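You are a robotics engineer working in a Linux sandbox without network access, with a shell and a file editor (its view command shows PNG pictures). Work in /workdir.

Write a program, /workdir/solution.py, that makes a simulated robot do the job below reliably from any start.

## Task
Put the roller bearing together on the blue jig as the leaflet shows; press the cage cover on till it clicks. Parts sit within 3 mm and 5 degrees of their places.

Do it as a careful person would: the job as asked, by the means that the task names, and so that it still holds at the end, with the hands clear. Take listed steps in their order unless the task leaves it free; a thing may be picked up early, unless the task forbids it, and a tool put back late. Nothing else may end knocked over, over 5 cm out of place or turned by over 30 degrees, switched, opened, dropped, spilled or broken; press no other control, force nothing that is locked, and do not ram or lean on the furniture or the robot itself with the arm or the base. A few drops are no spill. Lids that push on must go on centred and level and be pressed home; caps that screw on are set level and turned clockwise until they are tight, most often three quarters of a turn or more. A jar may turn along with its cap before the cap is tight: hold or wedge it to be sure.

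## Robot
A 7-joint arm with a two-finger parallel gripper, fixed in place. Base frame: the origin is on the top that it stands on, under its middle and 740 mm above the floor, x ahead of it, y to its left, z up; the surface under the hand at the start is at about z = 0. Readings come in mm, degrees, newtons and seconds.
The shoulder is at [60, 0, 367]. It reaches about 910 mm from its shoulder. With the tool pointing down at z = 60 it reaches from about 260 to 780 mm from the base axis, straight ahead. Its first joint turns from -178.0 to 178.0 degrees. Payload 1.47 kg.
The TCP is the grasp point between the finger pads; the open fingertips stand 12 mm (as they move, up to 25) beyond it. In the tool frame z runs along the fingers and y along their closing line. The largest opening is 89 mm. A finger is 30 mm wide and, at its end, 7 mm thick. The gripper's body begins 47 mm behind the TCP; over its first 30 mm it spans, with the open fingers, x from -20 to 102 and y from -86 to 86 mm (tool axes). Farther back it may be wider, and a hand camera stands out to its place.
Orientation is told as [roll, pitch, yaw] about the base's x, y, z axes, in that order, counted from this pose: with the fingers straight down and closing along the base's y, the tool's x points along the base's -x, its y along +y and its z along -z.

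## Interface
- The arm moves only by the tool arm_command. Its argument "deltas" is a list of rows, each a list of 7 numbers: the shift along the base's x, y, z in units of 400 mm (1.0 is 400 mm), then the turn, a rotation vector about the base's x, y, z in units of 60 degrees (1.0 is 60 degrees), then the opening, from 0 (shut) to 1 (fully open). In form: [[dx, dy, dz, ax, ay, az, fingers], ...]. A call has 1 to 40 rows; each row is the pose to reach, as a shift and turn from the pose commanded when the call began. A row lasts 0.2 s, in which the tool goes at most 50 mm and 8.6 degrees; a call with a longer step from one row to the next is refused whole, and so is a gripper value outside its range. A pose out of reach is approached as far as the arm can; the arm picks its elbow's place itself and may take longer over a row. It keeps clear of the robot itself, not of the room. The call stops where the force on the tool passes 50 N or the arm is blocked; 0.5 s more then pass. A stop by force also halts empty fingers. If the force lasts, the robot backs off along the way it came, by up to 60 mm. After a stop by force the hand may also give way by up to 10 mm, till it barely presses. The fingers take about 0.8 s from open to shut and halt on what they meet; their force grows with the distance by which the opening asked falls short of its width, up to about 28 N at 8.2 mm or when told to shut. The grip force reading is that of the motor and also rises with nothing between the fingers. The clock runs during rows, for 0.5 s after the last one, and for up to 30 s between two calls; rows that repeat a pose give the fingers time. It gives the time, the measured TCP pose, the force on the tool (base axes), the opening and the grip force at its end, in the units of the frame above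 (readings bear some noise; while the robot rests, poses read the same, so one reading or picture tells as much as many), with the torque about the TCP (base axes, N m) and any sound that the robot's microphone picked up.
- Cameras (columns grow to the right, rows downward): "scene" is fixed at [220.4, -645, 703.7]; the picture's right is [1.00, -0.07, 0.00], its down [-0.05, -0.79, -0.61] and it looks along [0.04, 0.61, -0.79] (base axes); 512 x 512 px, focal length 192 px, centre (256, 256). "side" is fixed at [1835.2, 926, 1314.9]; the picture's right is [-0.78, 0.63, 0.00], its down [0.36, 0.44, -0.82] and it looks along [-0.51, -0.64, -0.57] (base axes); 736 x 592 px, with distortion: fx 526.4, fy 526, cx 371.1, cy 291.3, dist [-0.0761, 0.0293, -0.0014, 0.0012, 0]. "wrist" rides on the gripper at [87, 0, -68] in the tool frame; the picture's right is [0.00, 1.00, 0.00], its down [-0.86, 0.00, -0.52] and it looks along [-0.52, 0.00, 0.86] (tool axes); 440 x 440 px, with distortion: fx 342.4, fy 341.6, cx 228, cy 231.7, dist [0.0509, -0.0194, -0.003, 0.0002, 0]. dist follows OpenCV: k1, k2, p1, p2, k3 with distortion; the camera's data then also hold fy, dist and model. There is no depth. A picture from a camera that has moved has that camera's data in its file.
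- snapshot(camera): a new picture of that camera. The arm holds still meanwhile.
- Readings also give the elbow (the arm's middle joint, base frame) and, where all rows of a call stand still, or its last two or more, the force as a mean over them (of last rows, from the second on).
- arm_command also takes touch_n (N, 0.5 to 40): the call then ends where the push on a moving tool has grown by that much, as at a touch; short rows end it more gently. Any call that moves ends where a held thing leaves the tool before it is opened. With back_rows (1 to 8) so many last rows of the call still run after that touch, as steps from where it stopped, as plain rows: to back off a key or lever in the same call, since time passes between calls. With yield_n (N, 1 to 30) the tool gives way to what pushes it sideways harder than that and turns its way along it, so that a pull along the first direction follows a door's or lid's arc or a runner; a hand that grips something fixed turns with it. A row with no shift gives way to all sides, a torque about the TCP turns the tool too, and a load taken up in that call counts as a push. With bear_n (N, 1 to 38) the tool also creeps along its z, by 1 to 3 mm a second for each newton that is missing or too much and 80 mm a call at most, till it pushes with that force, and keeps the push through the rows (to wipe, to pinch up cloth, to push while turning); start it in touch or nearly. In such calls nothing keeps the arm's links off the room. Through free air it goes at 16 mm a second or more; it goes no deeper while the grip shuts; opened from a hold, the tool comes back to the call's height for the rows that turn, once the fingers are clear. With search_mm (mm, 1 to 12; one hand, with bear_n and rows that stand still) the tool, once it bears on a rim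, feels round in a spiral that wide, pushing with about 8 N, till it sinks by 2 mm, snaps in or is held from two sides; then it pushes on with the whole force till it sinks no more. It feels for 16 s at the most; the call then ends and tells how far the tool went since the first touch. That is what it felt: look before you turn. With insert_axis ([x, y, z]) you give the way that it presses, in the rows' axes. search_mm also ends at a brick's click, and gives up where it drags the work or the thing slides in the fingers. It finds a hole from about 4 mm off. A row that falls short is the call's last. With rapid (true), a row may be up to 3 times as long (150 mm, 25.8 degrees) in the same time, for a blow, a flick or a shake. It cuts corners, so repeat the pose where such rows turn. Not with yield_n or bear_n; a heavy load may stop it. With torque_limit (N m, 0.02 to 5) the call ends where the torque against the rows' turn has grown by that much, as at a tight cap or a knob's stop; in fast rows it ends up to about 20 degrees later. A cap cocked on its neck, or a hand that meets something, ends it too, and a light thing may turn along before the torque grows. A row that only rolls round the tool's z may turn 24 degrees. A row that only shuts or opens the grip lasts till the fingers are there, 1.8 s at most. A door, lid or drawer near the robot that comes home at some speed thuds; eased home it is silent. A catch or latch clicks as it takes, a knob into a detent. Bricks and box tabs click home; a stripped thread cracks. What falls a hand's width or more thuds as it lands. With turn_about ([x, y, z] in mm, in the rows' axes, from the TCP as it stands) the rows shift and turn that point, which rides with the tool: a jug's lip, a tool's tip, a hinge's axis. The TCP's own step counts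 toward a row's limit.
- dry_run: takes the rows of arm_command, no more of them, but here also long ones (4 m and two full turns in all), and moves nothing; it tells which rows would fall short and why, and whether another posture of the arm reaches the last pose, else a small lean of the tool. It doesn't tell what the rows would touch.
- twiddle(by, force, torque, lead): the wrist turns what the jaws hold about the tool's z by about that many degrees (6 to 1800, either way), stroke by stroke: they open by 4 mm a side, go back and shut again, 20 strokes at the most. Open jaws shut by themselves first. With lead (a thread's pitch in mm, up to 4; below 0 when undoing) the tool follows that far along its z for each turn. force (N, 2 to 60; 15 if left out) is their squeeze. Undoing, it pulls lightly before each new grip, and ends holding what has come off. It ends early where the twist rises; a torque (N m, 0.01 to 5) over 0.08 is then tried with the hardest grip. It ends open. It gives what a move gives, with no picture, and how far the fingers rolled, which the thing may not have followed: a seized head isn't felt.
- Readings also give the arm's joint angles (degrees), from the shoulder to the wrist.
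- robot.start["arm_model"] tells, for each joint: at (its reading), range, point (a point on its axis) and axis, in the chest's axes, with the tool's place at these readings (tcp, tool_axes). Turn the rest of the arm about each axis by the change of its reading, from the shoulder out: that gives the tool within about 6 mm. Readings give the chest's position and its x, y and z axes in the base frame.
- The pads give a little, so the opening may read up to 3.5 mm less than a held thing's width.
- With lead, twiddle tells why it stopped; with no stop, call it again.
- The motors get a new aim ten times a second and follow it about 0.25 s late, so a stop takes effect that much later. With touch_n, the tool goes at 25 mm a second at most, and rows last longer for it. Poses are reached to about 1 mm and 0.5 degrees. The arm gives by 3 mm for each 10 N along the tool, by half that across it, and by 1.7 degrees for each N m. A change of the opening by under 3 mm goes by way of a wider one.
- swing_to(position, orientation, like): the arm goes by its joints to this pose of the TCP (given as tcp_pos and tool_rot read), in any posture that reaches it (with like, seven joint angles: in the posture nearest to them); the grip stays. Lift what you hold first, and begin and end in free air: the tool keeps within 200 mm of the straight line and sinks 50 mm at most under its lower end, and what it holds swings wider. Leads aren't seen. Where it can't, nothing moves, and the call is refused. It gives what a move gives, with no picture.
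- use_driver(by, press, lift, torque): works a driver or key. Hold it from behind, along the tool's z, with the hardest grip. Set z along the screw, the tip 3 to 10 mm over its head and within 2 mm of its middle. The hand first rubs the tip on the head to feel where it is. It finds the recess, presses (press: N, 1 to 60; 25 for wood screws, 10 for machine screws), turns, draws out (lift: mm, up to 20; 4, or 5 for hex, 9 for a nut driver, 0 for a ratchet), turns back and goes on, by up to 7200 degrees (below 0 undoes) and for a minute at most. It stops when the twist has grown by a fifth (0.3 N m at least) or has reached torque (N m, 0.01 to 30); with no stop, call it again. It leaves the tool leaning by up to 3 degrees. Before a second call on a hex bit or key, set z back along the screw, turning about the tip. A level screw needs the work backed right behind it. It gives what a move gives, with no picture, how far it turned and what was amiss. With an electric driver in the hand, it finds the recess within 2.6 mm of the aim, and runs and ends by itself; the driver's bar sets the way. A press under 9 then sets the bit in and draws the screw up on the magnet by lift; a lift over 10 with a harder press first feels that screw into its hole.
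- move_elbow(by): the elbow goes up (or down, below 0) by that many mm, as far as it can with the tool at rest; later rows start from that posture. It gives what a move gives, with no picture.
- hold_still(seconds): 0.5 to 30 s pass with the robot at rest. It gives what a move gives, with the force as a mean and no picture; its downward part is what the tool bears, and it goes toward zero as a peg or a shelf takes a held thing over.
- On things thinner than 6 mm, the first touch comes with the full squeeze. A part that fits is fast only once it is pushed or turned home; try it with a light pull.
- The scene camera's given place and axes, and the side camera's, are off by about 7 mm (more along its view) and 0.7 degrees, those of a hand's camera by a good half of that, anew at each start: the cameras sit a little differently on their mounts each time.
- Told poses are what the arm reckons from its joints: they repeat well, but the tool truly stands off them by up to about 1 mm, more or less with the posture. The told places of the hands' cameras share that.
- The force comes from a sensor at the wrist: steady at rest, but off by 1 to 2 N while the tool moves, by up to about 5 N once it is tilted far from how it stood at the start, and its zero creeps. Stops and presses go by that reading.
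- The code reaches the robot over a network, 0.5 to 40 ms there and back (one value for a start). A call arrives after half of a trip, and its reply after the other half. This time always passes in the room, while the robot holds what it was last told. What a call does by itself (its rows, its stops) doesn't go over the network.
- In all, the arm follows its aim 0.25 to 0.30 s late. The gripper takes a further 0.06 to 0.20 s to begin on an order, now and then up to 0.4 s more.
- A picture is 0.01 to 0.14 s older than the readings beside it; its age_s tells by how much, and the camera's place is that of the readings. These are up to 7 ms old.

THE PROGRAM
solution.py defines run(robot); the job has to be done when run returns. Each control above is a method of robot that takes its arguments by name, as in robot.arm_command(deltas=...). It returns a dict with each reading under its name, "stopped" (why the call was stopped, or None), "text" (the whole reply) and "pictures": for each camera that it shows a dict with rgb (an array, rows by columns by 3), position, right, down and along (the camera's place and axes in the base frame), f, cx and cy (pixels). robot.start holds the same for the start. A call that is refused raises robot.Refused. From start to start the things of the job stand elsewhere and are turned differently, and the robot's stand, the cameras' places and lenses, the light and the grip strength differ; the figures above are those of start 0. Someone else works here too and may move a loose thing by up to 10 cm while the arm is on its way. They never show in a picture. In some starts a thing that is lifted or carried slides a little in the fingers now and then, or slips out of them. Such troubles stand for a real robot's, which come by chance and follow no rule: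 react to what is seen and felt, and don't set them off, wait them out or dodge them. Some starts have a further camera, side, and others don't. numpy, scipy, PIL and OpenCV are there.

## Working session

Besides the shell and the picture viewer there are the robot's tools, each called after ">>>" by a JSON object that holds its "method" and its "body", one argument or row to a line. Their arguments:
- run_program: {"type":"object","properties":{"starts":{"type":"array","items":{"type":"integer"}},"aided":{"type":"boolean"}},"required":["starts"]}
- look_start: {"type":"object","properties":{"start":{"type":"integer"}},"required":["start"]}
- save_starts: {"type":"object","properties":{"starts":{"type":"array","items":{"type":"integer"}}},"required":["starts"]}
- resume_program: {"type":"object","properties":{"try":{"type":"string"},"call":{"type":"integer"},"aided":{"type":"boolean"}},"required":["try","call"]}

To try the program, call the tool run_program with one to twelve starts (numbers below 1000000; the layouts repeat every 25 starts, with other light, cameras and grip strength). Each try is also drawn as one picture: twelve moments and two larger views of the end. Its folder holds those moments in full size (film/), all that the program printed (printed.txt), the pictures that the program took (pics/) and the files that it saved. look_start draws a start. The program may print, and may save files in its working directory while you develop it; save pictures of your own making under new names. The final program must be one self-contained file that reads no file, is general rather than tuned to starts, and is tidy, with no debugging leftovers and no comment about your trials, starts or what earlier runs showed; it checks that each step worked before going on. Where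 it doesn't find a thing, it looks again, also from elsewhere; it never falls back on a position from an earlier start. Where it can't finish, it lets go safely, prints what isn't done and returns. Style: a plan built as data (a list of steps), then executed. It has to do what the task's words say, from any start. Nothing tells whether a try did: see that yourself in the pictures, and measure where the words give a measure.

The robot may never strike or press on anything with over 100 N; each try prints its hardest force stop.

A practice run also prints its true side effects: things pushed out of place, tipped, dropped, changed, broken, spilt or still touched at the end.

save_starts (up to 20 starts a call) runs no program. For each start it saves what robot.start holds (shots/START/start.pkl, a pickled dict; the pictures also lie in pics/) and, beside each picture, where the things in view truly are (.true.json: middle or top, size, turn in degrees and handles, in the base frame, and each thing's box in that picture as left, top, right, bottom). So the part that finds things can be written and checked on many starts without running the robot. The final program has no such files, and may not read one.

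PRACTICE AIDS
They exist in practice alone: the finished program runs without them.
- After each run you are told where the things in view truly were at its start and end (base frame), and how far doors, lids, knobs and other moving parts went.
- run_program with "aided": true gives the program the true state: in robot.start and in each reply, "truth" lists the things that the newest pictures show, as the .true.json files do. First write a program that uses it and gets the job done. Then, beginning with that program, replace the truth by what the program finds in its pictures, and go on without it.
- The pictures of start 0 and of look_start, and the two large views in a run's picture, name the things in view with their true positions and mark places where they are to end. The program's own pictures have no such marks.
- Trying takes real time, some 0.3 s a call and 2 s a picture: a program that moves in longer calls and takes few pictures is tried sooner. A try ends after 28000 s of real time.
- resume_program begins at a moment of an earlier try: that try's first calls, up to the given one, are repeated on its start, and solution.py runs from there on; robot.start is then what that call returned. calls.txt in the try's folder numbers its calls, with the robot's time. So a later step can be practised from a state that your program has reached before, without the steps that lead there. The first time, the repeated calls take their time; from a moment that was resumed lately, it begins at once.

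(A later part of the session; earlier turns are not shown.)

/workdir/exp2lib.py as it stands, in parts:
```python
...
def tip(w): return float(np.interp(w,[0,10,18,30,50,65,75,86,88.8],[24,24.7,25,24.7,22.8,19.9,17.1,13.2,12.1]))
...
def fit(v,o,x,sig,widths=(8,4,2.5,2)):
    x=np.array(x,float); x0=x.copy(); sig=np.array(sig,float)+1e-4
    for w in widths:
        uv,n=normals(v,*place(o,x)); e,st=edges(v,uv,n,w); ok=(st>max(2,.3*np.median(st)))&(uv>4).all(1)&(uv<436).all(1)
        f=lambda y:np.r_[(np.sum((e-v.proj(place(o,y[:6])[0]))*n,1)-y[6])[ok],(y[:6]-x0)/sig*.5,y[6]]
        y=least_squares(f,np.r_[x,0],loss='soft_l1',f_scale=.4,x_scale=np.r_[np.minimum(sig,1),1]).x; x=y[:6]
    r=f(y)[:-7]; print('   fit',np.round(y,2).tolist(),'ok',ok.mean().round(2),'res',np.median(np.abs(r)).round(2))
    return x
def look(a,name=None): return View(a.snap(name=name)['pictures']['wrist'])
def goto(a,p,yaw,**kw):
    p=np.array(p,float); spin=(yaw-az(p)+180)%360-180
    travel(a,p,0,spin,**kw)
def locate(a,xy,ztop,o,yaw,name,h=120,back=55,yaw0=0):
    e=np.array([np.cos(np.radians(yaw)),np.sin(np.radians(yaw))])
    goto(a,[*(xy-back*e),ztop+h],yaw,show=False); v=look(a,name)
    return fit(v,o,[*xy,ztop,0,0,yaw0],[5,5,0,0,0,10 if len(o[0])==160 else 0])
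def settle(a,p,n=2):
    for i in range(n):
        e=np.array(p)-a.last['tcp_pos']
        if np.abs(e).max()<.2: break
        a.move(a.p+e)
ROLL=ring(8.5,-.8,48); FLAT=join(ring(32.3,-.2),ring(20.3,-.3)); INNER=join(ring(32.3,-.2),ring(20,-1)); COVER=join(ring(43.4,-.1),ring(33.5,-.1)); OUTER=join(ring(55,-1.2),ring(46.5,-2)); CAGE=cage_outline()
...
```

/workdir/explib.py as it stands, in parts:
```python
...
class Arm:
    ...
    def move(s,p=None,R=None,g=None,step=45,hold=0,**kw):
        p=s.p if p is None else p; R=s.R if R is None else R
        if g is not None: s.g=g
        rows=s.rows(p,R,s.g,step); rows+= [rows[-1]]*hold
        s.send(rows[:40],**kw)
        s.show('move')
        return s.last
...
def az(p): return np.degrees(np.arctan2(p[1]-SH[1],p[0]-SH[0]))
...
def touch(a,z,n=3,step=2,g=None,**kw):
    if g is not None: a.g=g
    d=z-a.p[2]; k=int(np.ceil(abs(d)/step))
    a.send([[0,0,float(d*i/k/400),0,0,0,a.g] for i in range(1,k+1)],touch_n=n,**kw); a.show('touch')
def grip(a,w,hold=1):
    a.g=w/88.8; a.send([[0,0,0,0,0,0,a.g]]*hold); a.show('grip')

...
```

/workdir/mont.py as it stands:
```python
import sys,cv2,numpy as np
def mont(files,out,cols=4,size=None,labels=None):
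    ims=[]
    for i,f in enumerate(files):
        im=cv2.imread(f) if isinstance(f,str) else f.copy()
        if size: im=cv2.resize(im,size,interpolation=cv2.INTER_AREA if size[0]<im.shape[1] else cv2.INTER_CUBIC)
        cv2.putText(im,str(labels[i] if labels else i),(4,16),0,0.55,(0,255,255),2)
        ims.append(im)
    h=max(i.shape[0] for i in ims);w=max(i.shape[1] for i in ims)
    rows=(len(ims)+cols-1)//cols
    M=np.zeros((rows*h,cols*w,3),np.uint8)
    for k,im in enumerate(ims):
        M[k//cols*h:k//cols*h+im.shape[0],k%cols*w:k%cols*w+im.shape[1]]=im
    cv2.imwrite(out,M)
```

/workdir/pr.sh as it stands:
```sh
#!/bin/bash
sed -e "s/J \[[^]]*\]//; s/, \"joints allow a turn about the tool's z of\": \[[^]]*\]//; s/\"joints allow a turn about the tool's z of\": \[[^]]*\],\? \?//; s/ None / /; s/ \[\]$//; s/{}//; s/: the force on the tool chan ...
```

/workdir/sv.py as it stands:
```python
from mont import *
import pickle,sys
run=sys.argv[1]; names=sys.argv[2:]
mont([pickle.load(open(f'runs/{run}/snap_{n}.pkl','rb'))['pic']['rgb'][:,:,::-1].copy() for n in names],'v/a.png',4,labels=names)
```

View /workdir/v/a.png

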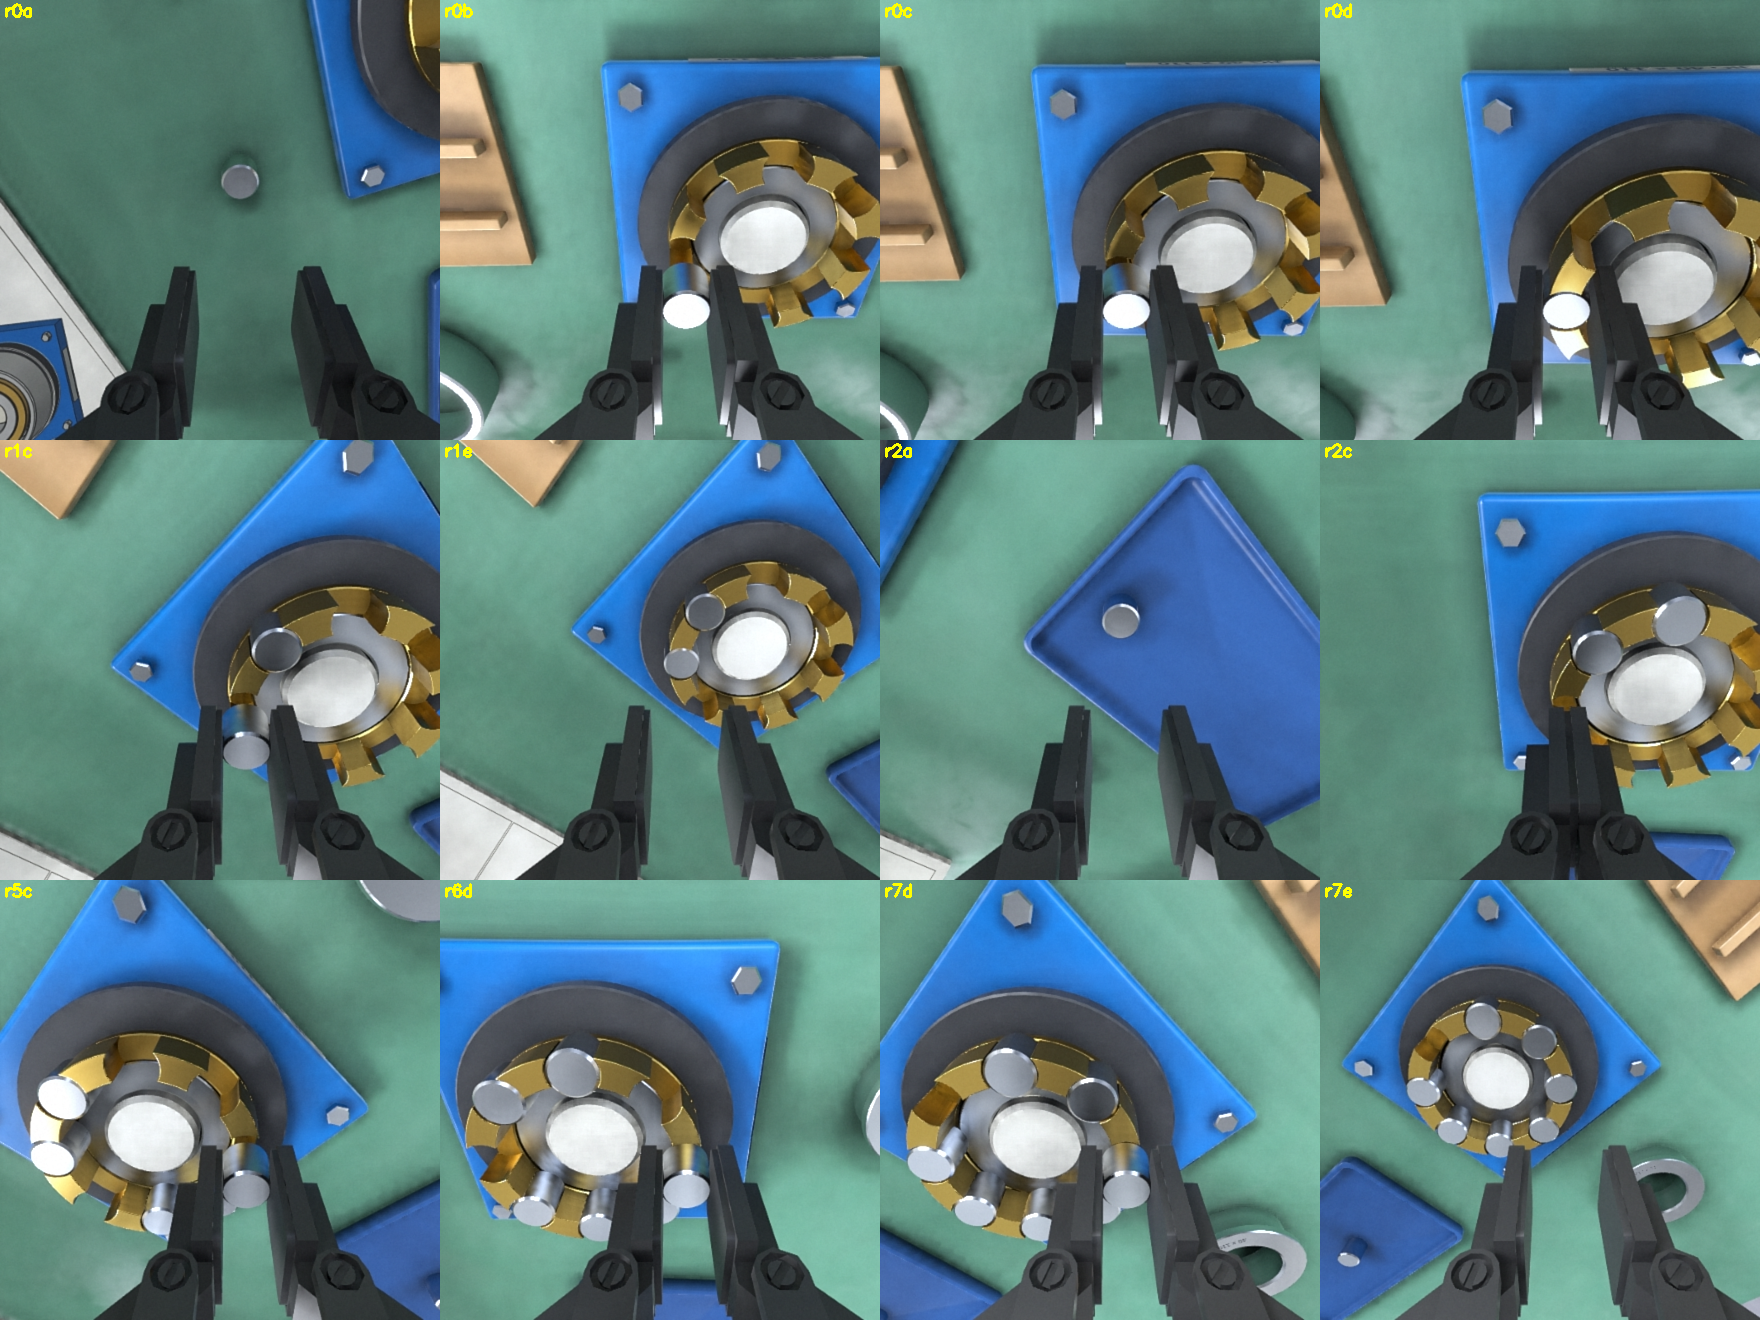

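```bash
cd /workdir; cat > body.py <<'E'
def body(robot):
    a=Arm(robot)
    zd=23.1; zt=1.1
    k=2; x,y,z0=227,-264,4
    th=45*k+1.5; yaw=(th+90-az(J)+90)%180-90+az(J)
    top=zt+z0+17; py=az((x,y))
    xx=locate(a,np.array([x,y],float),top,ROLL,py,f'r{k}a',h=80,back=20)
    zg=top-8+tip(17)
    goto(a,[*xx[:2],zg+15],py,g=34/88.8); touch(a,zg); settle(a,[*xx[:2],zg]); grip(a,0)
    a.move(a.p+[0,0,60],hold=2)
    er=np.array([np.cos(np.radians(th)),np.sin(np.radians(th))])
    goto(a,[*(J+37.5*er),a.p[2]],yaw); zs=zd+22-8+tip(17); p=J+37.5*er
    a.move([*p,zs+20]); settle(a,[*p,zs+20],3); touch(a,zs-2,n=4); grip(a,24); a.move(a.p+[0,0,60])
    c=locate(a,J,zd+22,CAGE,0,'all',h=110,back=25)
    print('INNER')
    yaw=-30
    x=locate(a,np.array([458,-386.]),22+zt,INNER,yaw,'in0',h=110,back=25)
    goto(a,[*x[:2],80],yaw,g=78/88.8)
    zg=22+zt-4.3+tip(65)
    touch(a,zg); settle(a,[*x[:2],zg]); grip(a,0); look(a,'in1')
    a.move(a.p+[0,0,70],hold=2); look(a,'in2')
    zs=zd+27-4.3+tip(65)
    goto(a,[*J,zs+25],0); settle(a,[*J,zs+21],3); look(a,'in3')
    touch(a,zs-2,n=6); print('short',a.last['tcp_pos'][2]-zs); look(a,'in4')
    grip(a,72); a.move(a.p+[0,0,80]); look(a,'in5')
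    print('COVER')
    yaw=1
    x=locate(a,np.array([729,-256.]),23+zt,COVER,yaw,'co0',h=110,back=25)
    goto(a,[*x[:2],80],yaw,g=1)
    zg=23+zt-4.3+tip(87)
    a.move([*x[:2],zg+8]); settle(a,[*x[:2],zg+8],3); look(a,'co1')
    touch(a,zg); grip(a,0); look(a,'co2')
    a.move(a.p+[0,0,60],hold=2); look(a,'co3')
    zs=zd+27-4.3+tip(87)
    goto(a,[*J,zs+25],c[5]-22.5); settle(a,[*J,zs+8],3); look(a,'co4')
    touch(a,zs-2,n=4); print('short',a.last['tcp_pos'][2]-zs); look(a,'co5')
    grip(a,88.8); a.move(a.p+[0,0,60]); look(a,'co6')
E
cat explib.py exp2lib.py body.py > solution.py
```

```text
(no output)
```

>>> {"method": "resume_program", "body": {
  "try": "010_start1",
  "call": 161,
  "aided": true
}}

```text
start 1: the program ran to its end; ended at 222 s after 61 calls; force stops 0; side effects: none; picture: runs/011_start1/film.png
truly, at the start (base frame, mm): flat steel ring middle [614.0, -258.0, 21.0], turned 1.0 degrees; pronged cage middle [325.0, -104.0, 11.0], turned -83.0 degrees; ribbed inner ring middle [458.0, -386.0, 11.0], turned 164.0 degrees; large outer ring middle [672.0, -107.0, 14.0], turned -66.0 degrees; bearing roller middle [410.0, -123.0, 9.0], turned -40.0 degrees; bearing roller middle [509.0, -126.0, 9.0], turned -179.0 degrees; cage cover middle [729.0, -256.0, 20.0], turned 1.0 degrees; leaflet middle [453.0, 92.0, 133.0], turned -2.0 degrees; ring rest middle [679.0, -257.0, 9.0], turned 1.0 degrees; shallow tray middle [201.0, -259.0, 6.0], turned -3.0 degrees
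truly, at the end (base frame, mm): pronged cage middle [449.0, -240.0, 33.0], turned -88.0 degrees; ribbed inner ring middle [450.0, -240.0, 38.0], turned -166.0 degrees; large outer ring middle [672.0, -107.0, 14.0], turned -66.0 degrees; bearing roller middle [370.0, -286.0, 9.0], turned 180.0 degrees; bearing roller middle [487.0, -238.0, 36.0], turned -108.0 degrees; bearing roller middle [475.0, -212.0, 36.0], turned 151.0 degrees; bearing roller middle [232.0, -155.0, 9.0], turned -114.0 degrees; cage cover middle [449.0, -240.0, 47.0], turned -21.0 degrees; ring rest middle [679.0, -257.0, 9.0], turned 1.0 degrees; shallow tray middle [199.0, -259.0, 6.0], turned -4.0 degrees; leaflet middle [453.0, 92.0, 133.0], turned -2.0 degrees
```

```bash
cd /workdir; tail -3 runs/010_start1/calls.txt; head -3 runs/011_start1/calls.txt; tail -2 runs/011_start1/calls.txt; ./pr.sh 011_start1 200 | grep -E "short|fit|INNER|COVER|touch|grip"; python3 sv.py 011_start1 all in0 in1 in3 in4 in5 co0 co1 co2 co4 co5 co6
```

```text
205 201.1 s arm_command
206 202.2 s arm_command
207 202.2 s snapshot
1 1.4 s arm_command
2 4.6 s swing_to
3 6.4 s arm_command
221 221.9 s arm_command
222 221.9 s snapshot
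   fit [227.4 -264.74 22.1 0.0 -0.0 -0.0 0.45] ok 1.0 res 0.19
touch 165.8 [227.5 -264.8 39.4] err [0.1 -0.1 0.3] [0.2 0.0 0.1] F [-0.1 0.0 0.0] T [0.0 -0.01 0.0] w 34.0 0.1  
grip 168.5 [227.2 -265.1 38.4] err [-0.3 -0.4 0.0] [0.2 0.1 0.1] F [-0.2 -0.1 0.1] T [-0.01 -0.02 0.01] w 17.2 27.7  {'mean force': [-0.11 -0.2 0.19]}
touch 178.2 [448.4 -203.4 61.7] err [-0.2 -0.4 0.0] [0.2 0.1 0.4] F [0.1 0.2 0.3] T [-0.05 -0.02 0.02] w 17.2 28.4  stopped in row 12 {}
grip 179.2 [448.3 -203.4 61.6] err [-0.3 -0.4 -0.1] [0.2 0.2 0.4] F [-0.3 -0.2 0.1] T [0.03 -0.04 0.01] w 24.0 0.1  {'mean force': [-0.08 -0.05 0.24]}
   fit [448.92 -241.09 45.1 -0.0 0.0 1.57 0.67] ok 0.97 res 0.43
INNER
   fit [458.62 -386.73 23.1 0.0 0.0 -0.0 0.8] ok 1.0 res 0.37
touch 189.0 [459.1 -386.6 38.3] err [0.5 0.1 -0.4] [0.1 -0.0 0.2] F [-0.1 -0.1 0.3] T [0.02 -0.02 0.0] w 78.0 0.1  
grip 192.2 [457.8 -387.1 38.8] err [0.3 -0.2 -0.3] [0.1 -0.0 0.2] F [0.1 -0.3 0.3] T [-0.01 -0.01 -0.01] w 64.3 28.0  {'mean force': [0.03 0.0 0.17]}
touch 200.6 [450.0 -240.2 65.6] err [0.2 -0.7 0.0] [-0.1 0.3 0.3] F [0.1 -0.6 -2.3] T [-0.02 0.0 0.01] w 64.3 28.0  stopped in row 12 {}
short -0.10000000000000853
grip 201.6 [449.6 -239.6 66.0] err [-0.2 -0.1 0.4] [-0.1 0.2 0.3] F [-0.1 -0.2 0.2] T [0.01 -0.03 0.01] w 72.0 0.1  {'mean force': [-0.1 -0.22 -0.35]}
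COVER
   fit [730.23 -257.24 24.1 0.0 0.0 -0.0 0.43] ok 0.96 res 0.51
touch 210.2 [730.0 -258.0 32.6] err [0.1 -0.3 -0.0] [-0.0 0.1 0.1] F [0.0 0.1 0.4] T [0.0 -0.01 0.01] w 88.8 0.2  
grip 211.9 [730.1 -258.0 33.0] err [0.2 -0.3 0.4] [-0.0 0.1 0.1] F [-0.2 0.1 0.3] T [-0.02 -0.02 0.0] w 86.8 27.4  {'mean force': [-0.4 0.16 0.53]}
touch 219.6 [449.5 -239.9 59.0] err [0.1 -0.5 0.0] [0.0 0.1 0.3] F [0.9 -0.7 -2.2] T [-0.09 0.03 0.03] w 86.8 27.0  stopped in row 6 {'heard': 'snap' }
short 0.3928571428571388
grip 220.9 [449.2 -239.5 60.0] err [-0.2 -0.1 1.0] [0.0 0.1 0.3] F [-0.2 -0.1 0.0] T [0.01 -0.04 0.01] w 88.8 0.0  {'mean force': [0.05 -0.21 -0.23]}
```

View /workdir/v/a.png

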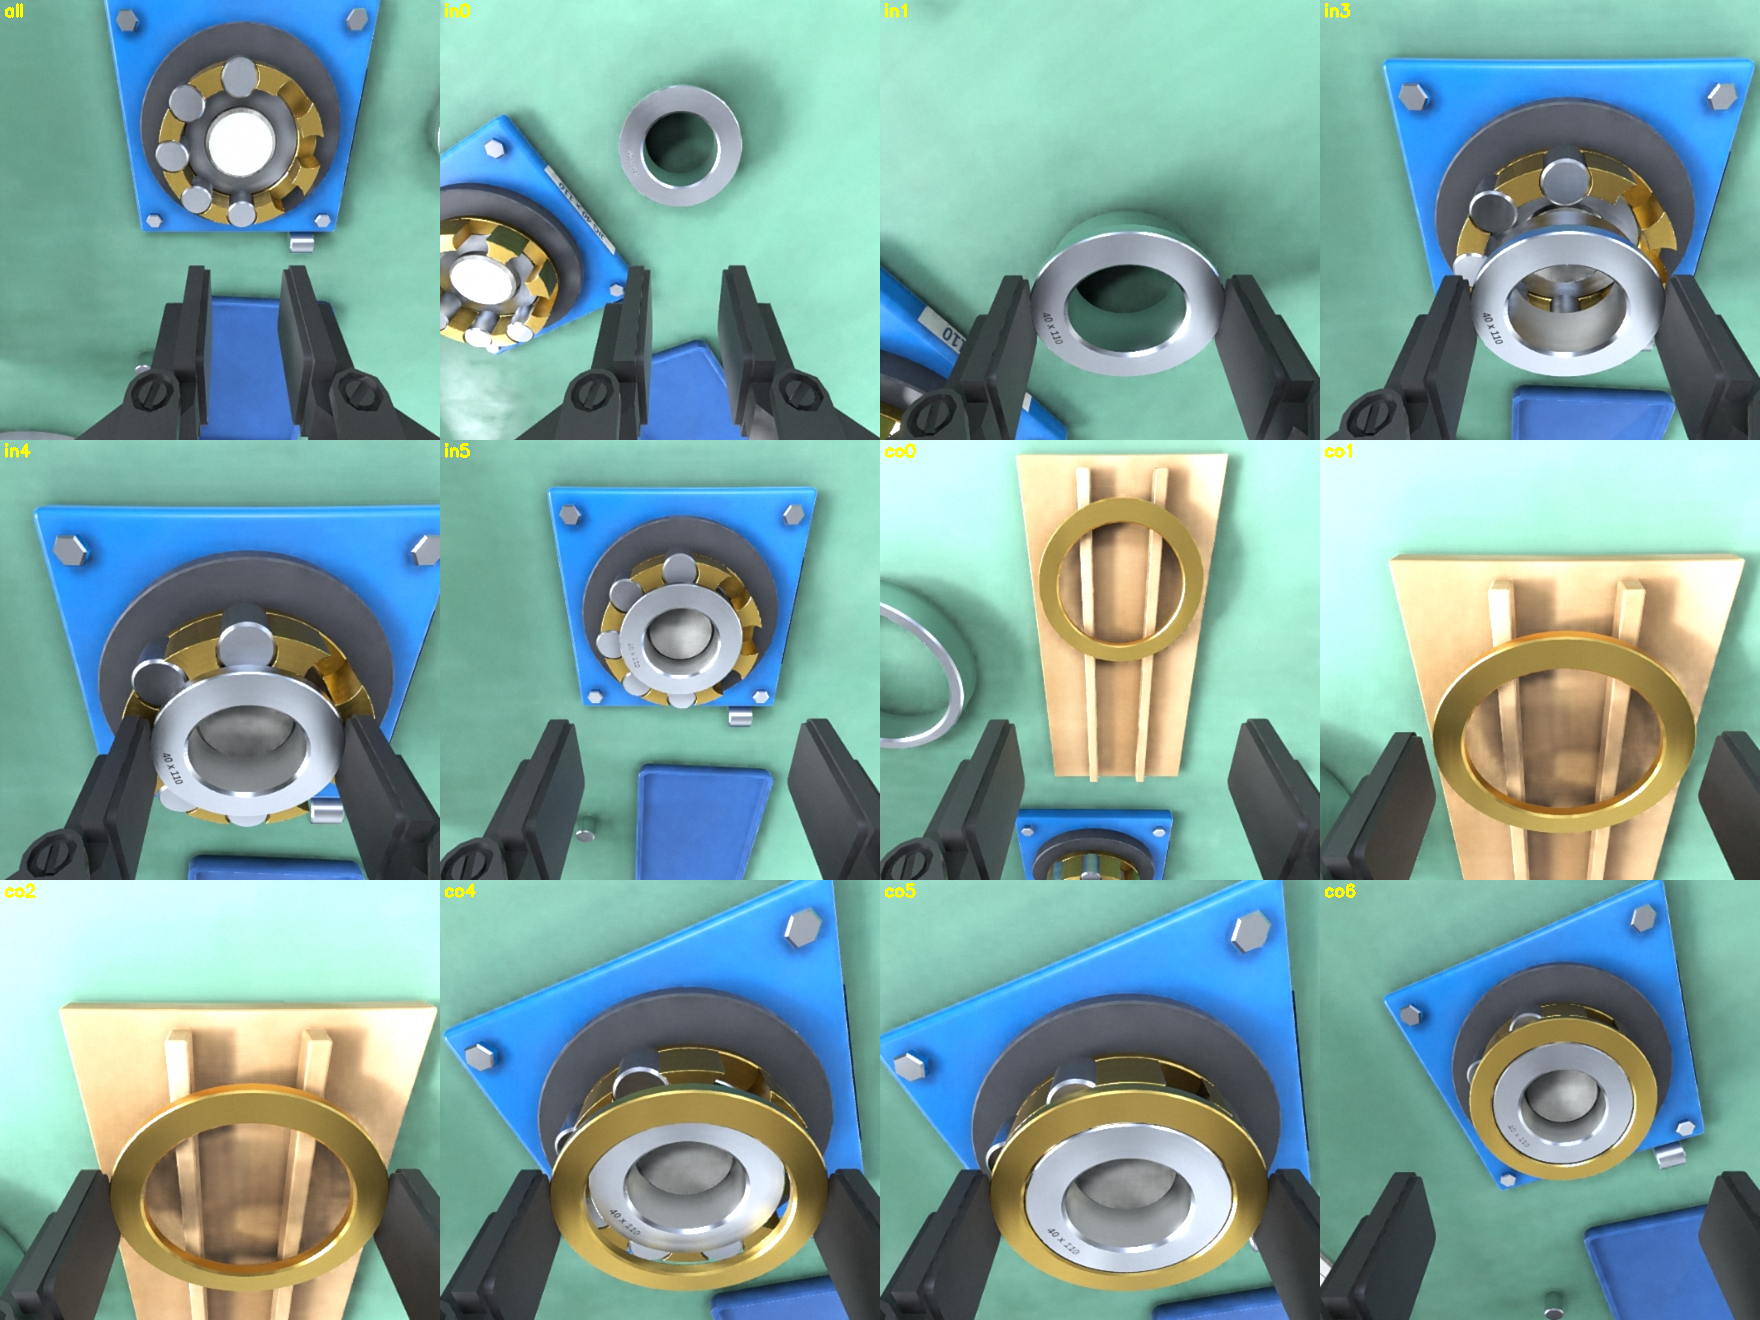

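```bash
cd /workdir; python3 - <<'E'
s=open('body.py').read()
s=s.replace("touch(a,zs-2,n=4); print('short',a.last['tcp_pos'][2]-zs); look(a,'co5')",
"""
    for dz in (3,2,1.5,1,.5,0,-.5,-1,-1.5,-2,-3,-4): a.move([*a.p[:2],zs+dz],hold=2); print('PRESS',dz,a.last['tcp_pos'][2]-zs,a.last['mean force'],a.last.get('heard'))
    a.move([*a.p[:2],zs])
    look(a,'co5')""")
s+="""
    print('OUTER')
    yaw=-10
    x=locate(a,np.array([672,-107.]),27+zt,OUTER,yaw,'ou0',h=130,back=25)
    u=np.array([-np.sin(np.radians(yaw)),np.cos(np.radians(yaw))])*-50.75
    zg=27+zt-14+tip(8.5); g=x[:2]+u
    goto(a,[*g,80],yaw,g=26/88.8); touch(a,zg); settle(a,[*g,zg]); grip(a,0); look(a,'ou1')
    a.move(a.p+[0,0,15],hold=2); a.move(a.p+[0,0,55],hold=2); v=look(a,'ou2')
    t=a.last['tcp_pos']; fit(v,OUTER,[*(t[:2]-u),t[2]-tip(8.5)+14,0,0,0],[3,3,3,5,5,0])
    zs=zd+27-14+tip(8.5)
    goto(a,[*(J+u),zs+35],yaw); settle(a,[*(J+u),zs+32],3); v=look(a,'ou3')
    t=a.last['tcp_pos']; fit(v,OUTER,[*(t[:2]-u),t[2]-tip(8.5)+14,0,0,0],[3,3,3,5,5,0])
    touch(a,zs,n=4); print('short',a.last['tcp_pos'][2]-zs); look(a,'ou4')
    a.move(a.p+[0,0,1]); grip(a,20); look(a,'ou5'); a.move(a.p+[0,0,60]); look(a,'ou6')
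"""
open('body.py','w').write(s)
E
cat explib.py exp2lib.py body.py > solution.py
```

```text
(no output)
```

>>> {"method": "resume_program", "body": {
  "try": "010_start1",
  "call": 206,
  "aided": true
}}

```text
start 1: the program ran to its end; ended at 305 s after 96 calls; force stops 0; side effects: none; picture: runs/012_start1/film.png
truly, at the start (base frame, mm): flat steel ring middle [614.0, -258.0, 21.0], turned 1.0 degrees; pronged cage middle [325.0, -104.0, 11.0], turned -83.0 degrees; ribbed inner ring middle [458.0, -386.0, 11.0], turned 164.0 degrees; large outer ring middle [672.0, -107.0, 14.0], turned -66.0 degrees; bearing roller middle [410.0, -123.0, 9.0], turned -40.0 degrees; bearing roller middle [509.0, -126.0, 9.0], turned -179.0 degrees; cage cover middle [729.0, -256.0, 20.0], turned 1.0 degrees; leaflet middle [453.0, 92.0, 133.0], turned -2.0 degrees; ring rest middle [679.0, -257.0, 9.0], turned 1.0 degrees; shallow tray middle [201.0, -259.0, 6.0], turned -3.0 degrees
truly, at the end (base frame, mm): pronged cage middle [449.0, -240.0, 33.0], turned -88.0 degrees; ribbed inner ring middle [450.0, -240.0, 38.0], turned -166.0 degrees; large outer ring middle [450.0, -240.0, 36.0], turned -65.0 degrees; bearing roller middle [487.0, -238.0, 36.0], turned -108.0 degrees; bearing roller middle [474.0, -213.0, 36.0], turned 151.0 degrees; bearing roller middle [450.0, -277.0, 36.0], turned -77.0 degrees; bearing roller middle [477.0, -265.0, 36.0], turned -145.0 degrees; cage cover middle [449.0, -240.0, 47.0], turned -21.0 degrees; ring rest middle [679.0, -257.0, 9.0], turned 1.0 degrees; shallow tray middle [201.0, -259.0, 6.0], turned -3.0 degrees; leaflet middle [453.0, 92.0, 133.0], turned -2.0 degrees
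```

```bash
cd /workdir; ./pr.sh 012_start1 200 | grep -E "short|fit|INNER|COVER|OUTER|PRESS|touch|grip"; ./pr.sh 012_start1 200 | tail -22; python3 sv.py 012_start1 all in3 in5 co5 ou0 ou1 ou2 ou3 ou4 ou5 ou6
```

```text
   fit [227.99 -264.49 22.1 0.0 -0.0 -0.0 0.48] ok 1.0 res 0.26
touch 208.7 [227.9 -265.3 39.0] err [-0.1 -0.8 -0.1] [-0.1 0.0 -0.0] F [-0.1 -0.1 0.1] T [0.01 -0.02 0.01] w 34.0 0.0  
grip 211.3 [228.7 -264.3 39.2] err [0.4 -0.2 0.0] [-0.1 -0.1 0.1] F [-0.1 0.2 0.4] T [-0.04 -0.03 0.01] w 17.2 27.9  {'mean force': [-0.13 -0.04 0.45]}
touch 221.1 [449.0 -202.3 62.4] err [0.1 -0.5 0.0] [0.0 0.0 0.0] F [0.1 -0.3 0.6] T [0.02 -0.01 0.0] w 17.2 27.9  stopped in row 12 {}
grip 222.0 [448.9 -202.3 62.3] err [-0.0 -0.5 -0.1] [0.0 0.0 0.0] F [0.0 -0.2 0.2] T [0.02 -0.01 0.01] w 24.0 0.1  {'mean force': [-0.14 -0.09 0.22]}
   fit [449.31 -239.57 45.1 -0.0 0.0 1.67 0.87] ok 0.95 res 0.49
INNER
   fit [458.72 -386.47 23.1 0.0 0.0 0.0 0.74] ok 1.0 res 0.36
touch 231.8 [458.4 -387.2 39.0] err [-0.3 -0.7 0.3] [-0.1 -0.2 0.0] F [0.0 -0.2 0.3] T [0.02 -0.01 0.01] w 78.0 0.1  
grip 235.0 [458.2 -387.2 39.0] err [-0.6 -1.2 -0.2] [-0.1 -0.2 0.0] F [0.4 -0.5 0.2] T [0.02 -0.01 -0.01] w 64.3 27.4  {'mean force': [0.07 -0.18 0.37]}
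touch 243.1 [450.0 -240.3 65.8] err [0.5 -1.2 2.1] [-0.1 -0.1 0.2] F [0.7 -0.8 2.8] T [0.06 -0.03 0.02] w 64.0 27.9  
short 0.09999999999999432
grip 244.7 [450.0 -240.3 65.8] err [0.5 -1.2 2.1] [-0.1 -0.0 0.2] F [-0.1 -0.1 -0.1] T [0.0 -0.01 0.01] w 72.0 0.0  {'mean force': [0.25 -0.2 -0.27]}
COVER
   fit [730.26 -257.12 24.1 0.0 0.0 0.0 0.43] ok 0.98 res 0.56
touch 255.0 [730.1 -257.1 32.6] err [-0.3 -0.6 -0.0] [0.1 0.1 -0.0] F [0.0 -0.1 0.1] T [0.0 -0.01 0.0] w 88.8 0.2  
grip 256.7 [730.1 -257.2 32.9] err [-0.3 -0.7 0.3] [0.2 0.0 -0.1] F [0.3 -0.1 0.5] T [0.02 0.0 0.01] w 86.8 27.5  {'mean force': [0.16 -0.13 0.25]}
PRESS 3 2.892857142857139 [0.26 0.27 -0.58] None
PRESS 2 1.8928571428571388 [0.16 0.26 -0.18] None
PRESS 1.5 1.8928571428571388 [0.0 -0.01 -0.23] None
PRESS 1 1.0928571428571416 [-0.4 0.32 1.21] None
PRESS 0.5 1.0928571428571416 [-0.23 0.27 1.46] None
PRESS 0 0.3928571428571388 [-0.11 -0.26 1.14] snap
PRESS -0.5 0.3928571428571388 [-0.33 -0.83 0.58] None
PRESS -1 0.3928571428571388 [-1.3 -0.46 2.75] None
PRESS -1.5 0.3928571428571388 [-2.06 0.07 4.65] None
PRESS -2 0.3928571428571388 [-2.29 0.22 5.23] None
PRESS -3 0.2928571428571374 [-3.17 0.85 7.65] None
PRESS -4 0.09285714285714164 [-4.02 1.57 9.8] None
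grip 278.5 [450.0 -240.1 58.7] err [0.6 -1.0 0.1] [0.1 -0.0 0.0] F [-0.4 0.2 0.4] T [-0.04 -0.06 0.0] w 88.8 0.0  {'mean force': [-0.23 -0.06 0.29]}
OUTER
   fit [672.89 -107.41 28.1 0.0 -0.0 -0.0 1.28] ok 1.0 res 0.28
touch 287.9 [664.0 -158.5 38.2] err [-0.1 -1.1 -0.5] [0.0 0.2 0.0] F [-0.2 0.0 0.3] T [0.0 -0.04 0.01] w 26.0 0.0  
grip 290.6 [663.9 -156.4 38.1] err [0.2 -0.3 -0.6] [0.0 0.2 -0.2] F [0.9 1.2 0.2] T [0.0 -0.02 -0.1] w 10.4 27.9  {'mean force': [0.3 0.37 0.12]}
   fit [671.36 -106.94 98.37 -0.33 0.71 0.0 0.46] ok 0.53 res 0.45
   fit [449.29 -241.25 83.72 -0.49 0.35 -0.0 0.12] ok 0.51 res 0.4
touch 302.1 [441.2 -290.1 75.0] err [-0.1 -0.6 0.0] [0.1 0.1 -0.0] F [-0.4 -0.3 -5.2] T [-0.23 -0.02 0.01] w 10.4 27.4  stopped in row 11 {}
short 14.305
grip 304.1 [441.4 -290.3 76.5] err [0.1 -0.8 0.5] [0.1 0.1 -0.0] F [-0.3 0.2 0.2] T [-0.04 -0.04 0.0] w 20.0 0.1  {'mean force': [-0.32 0.04 -1.44]}
grip 278.5 [450.0 -240.1 58.7] err [0.6 -1.0 0.1] [0.1 -0.0 0.0] F [-0.4 0.2 0.4] T [-0.04 -0.06 0.0] w 88.8 0.0  {'mean force': [-0.23 -0.06 0.29]}
move 279.4 [448.6 -239.7 118.0] err [-0.8 -0.6 -0.6] [0.1 -0.1 0.0] F [-0.2 0.4 0.2] T [-0.07 -0.03 0.0] w 88.8 0.0  
OUTER
   fit [672.89 -107.41 28.1 0.0 -0.0 -0.0 1.28] ok 1.0 res 0.28
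trav 283.2 [663.7 -158.0 80.0] err [-0.4 -0.6 0.0] [0.0 0.2 0.0] F [-0.1 -0.1 0.4] T [0.01 -0.02 0.01] w 26.0 0.0  
touch 287.9 [664.0 -158.5 38.2] err [-0.1 -1.1 -0.5] [0.0 0.2 0.0] F [-0.2 0.0 0.3] T [0.0 -0.04 0.01] w 26.0 0.0  
move 288.7 [664.5 -157.6 39.2] err [0.3 -1.3 0.0] [0.0 0.2 0.0] F [0.1 0.0 0.0] T [-0.02 0.01 0.0] w 26.0 0.0  
move 289.4 [663.6 -156.8 38.0] err [-0.1 -0.7 -0.7] [0.0 0.2 0.0] F [-0.1 0.0 0.2] T [-0.02 -0.02 0.0] w 26.0 0.1  
grip 290.6 [663.9 -156.4 38.1] err [0.2 -0.3 -0.6] [0.0 0.2 -0.2] F [0.9 1.2 0.2] T [0.0 -0.02 -0.1] w 10.4 27.9  {'mean force': [0.3 0.37 0.12]}
move 292.1 [663.2 -157.1 53.7] err [-0.5 -1.0 0.0] [0.2 0.1 -0.0] F [0.0 0.3 -5.3] T [-0.32 0.02 0.0] w 10.4 27.3  {'mean force': [-0.28 0.11 -5.16]}
move 293.5 [663.6 -156.9 108.4] err [-0.1 -0.8 -0.3] [0.1 0.1 -0.0] F [-0.5 0.1 -5.3] T [-0.29 -0.03 0.0] w 10.4 27.9  {'mean force': [-0.46 -0.01 -4.88]}
   fit [671.36 -106.94 98.37 -0.33 0.71 0.0 0.46] ok 0.53 res 0.45
trav 296.3 [442.1 -291.1 95.6] err [1.1 -1.0 -0.1] [0.2 0.1 -0.0] F [-0.1 0.0 -5.4] T [-0.27 0.02 0.01] w 10.4 27.6  
move 297.9 [440.3 -290.0 92.8] err [0.4 -0.8 0.0] [0.1 0.1 -0.0] F [-0.3 0.2 -5.1] T [-0.3 0.0 0.01] w 10.4 28.3  
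move 298.6 [440.3 -290.0 92.7] err [-0.3 -0.7 0.0] [0.1 0.1 -0.0] F [-0.4 0.0 -5.0] T [-0.27 -0.02 0.0] w 10.4 28.4  
move 299.4 [440.9 -290.6 93.0] err [-0.4 -1.1 0.3] [0.2 0.1 -0.0] F [-0.4 0.1 -5.1] T [-0.29 -0.02 0.01] w 10.4 27.8  
   fit [449.29 -241.25 83.72 -0.49 0.35 -0.0 0.12] ok 0.51 res 0.4
touch 302.1 [441.2 -290.1 75.0] err [-0.1 -0.6 0.0] [0.1 0.1 -0.0] F [-0.4 -0.3 -5.2] T [-0.23 -0.02 0.01] w 10.4 27.4  stopped in row 11 {}
short 14.305
move 302.9 [441.1 -290.2 75.1] err [-0.2 -0.7 -0.9] [0.1 0.1 -0.0] F [-0.4 0.1 -5.2] T [-0.29 -0.02 0.0] w 10.4 27.5  
grip 304.1 [441.4 -290.3 76.5] err [0.1 -0.8 0.5] [0.1 0.1 -0.0] F [-0.3 0.2 0.2] T [-0.04 -0.04 0.0] w 20.0 0.1  {'mean force': [-0.32 0.04 -1.44]}
move 305.1 [441.0 -289.8 136.2] err [-0.3 -0.3 0.2] [0.1 0.1 0.1] F [-0.2 0.2 0.0] T [-0.03 -0.02 0.01] w 20.0 0.1  
```

View /workdir/v/a.png

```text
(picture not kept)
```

```bash
cd /workdir; ls runs; tail -25 runs/006_start10/solution.py; python3 sv.py 006_start10 n0 n1 n2 n3 n4 n5 n6 n7 f0 f1 f2 f3 f4 f5 f6 f7; df -h /workdir | tail -1
```

```text
003_start1
004_start1
005_start21
006_start10
007_start1
008_start1
008_start26
009_start1
010_start1
011_start1
012_start1
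            rows.append([*map(float,(q-a.p)/400),*map(float,Rot.from_matrix(R@a.R.T).as_rotvec(degrees=True)/60),a.g])
        a.last=a.r.arm_command(deltas=rows)
    if show:a.show('trav')
def run(robot):
    a=Arm(robot)
    a.move([a.p[0],a.p[1],420])
    a.last=robot.move_elbow(by=300); a.show('elbow')
    p=polar(az(a.p),400,420)
    a.last=robot.swing_to(position=list(p),orientation=list(rpy_of(orient(p,5,0))),like=[az(p),-20,0,120,0,70,0]); a.show('swing')
    for k,z in enumerate(range(-105,106,30)):
        travel(a,polar(z,330,340),5,0); a.snap(name=f'n{k}')
    for k,z in enumerate(range(105,-106,-30)):
        travel(a,polar(z,600,350),31,0); a.snap(name=f'f{k}')
    travel(a,polar(0,400,340),0,0)
    travel(a,polar(0,400,340),0,160)
    travel(a,polar(0,400,340),0,-160)
    travel(a,polar(0,400,340),0,0)
    travel(a,polar(0,300,200),0,0)
    for azi in (0,41,90):
      for r in (110,140,170,200,230):
        for lean in (0,-15,-30,-45):
            q=polar(azi,r,30);R=orient(q,lean,0)
            q1=polar(azi,300,100)
            rows=[[*map(float,(x-a.p)/400),*map(float,Rot.from_matrix(R@a.R.T).as_rotvec(degrees=True)/60),0.4] for x in (q1,q)]
            print(azi,r,lean,robot.dry_run(deltas=rows)['text'].replace('\n',' | ')[:250])
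/dev/vda        252G  1.7G   80G   3% /
```

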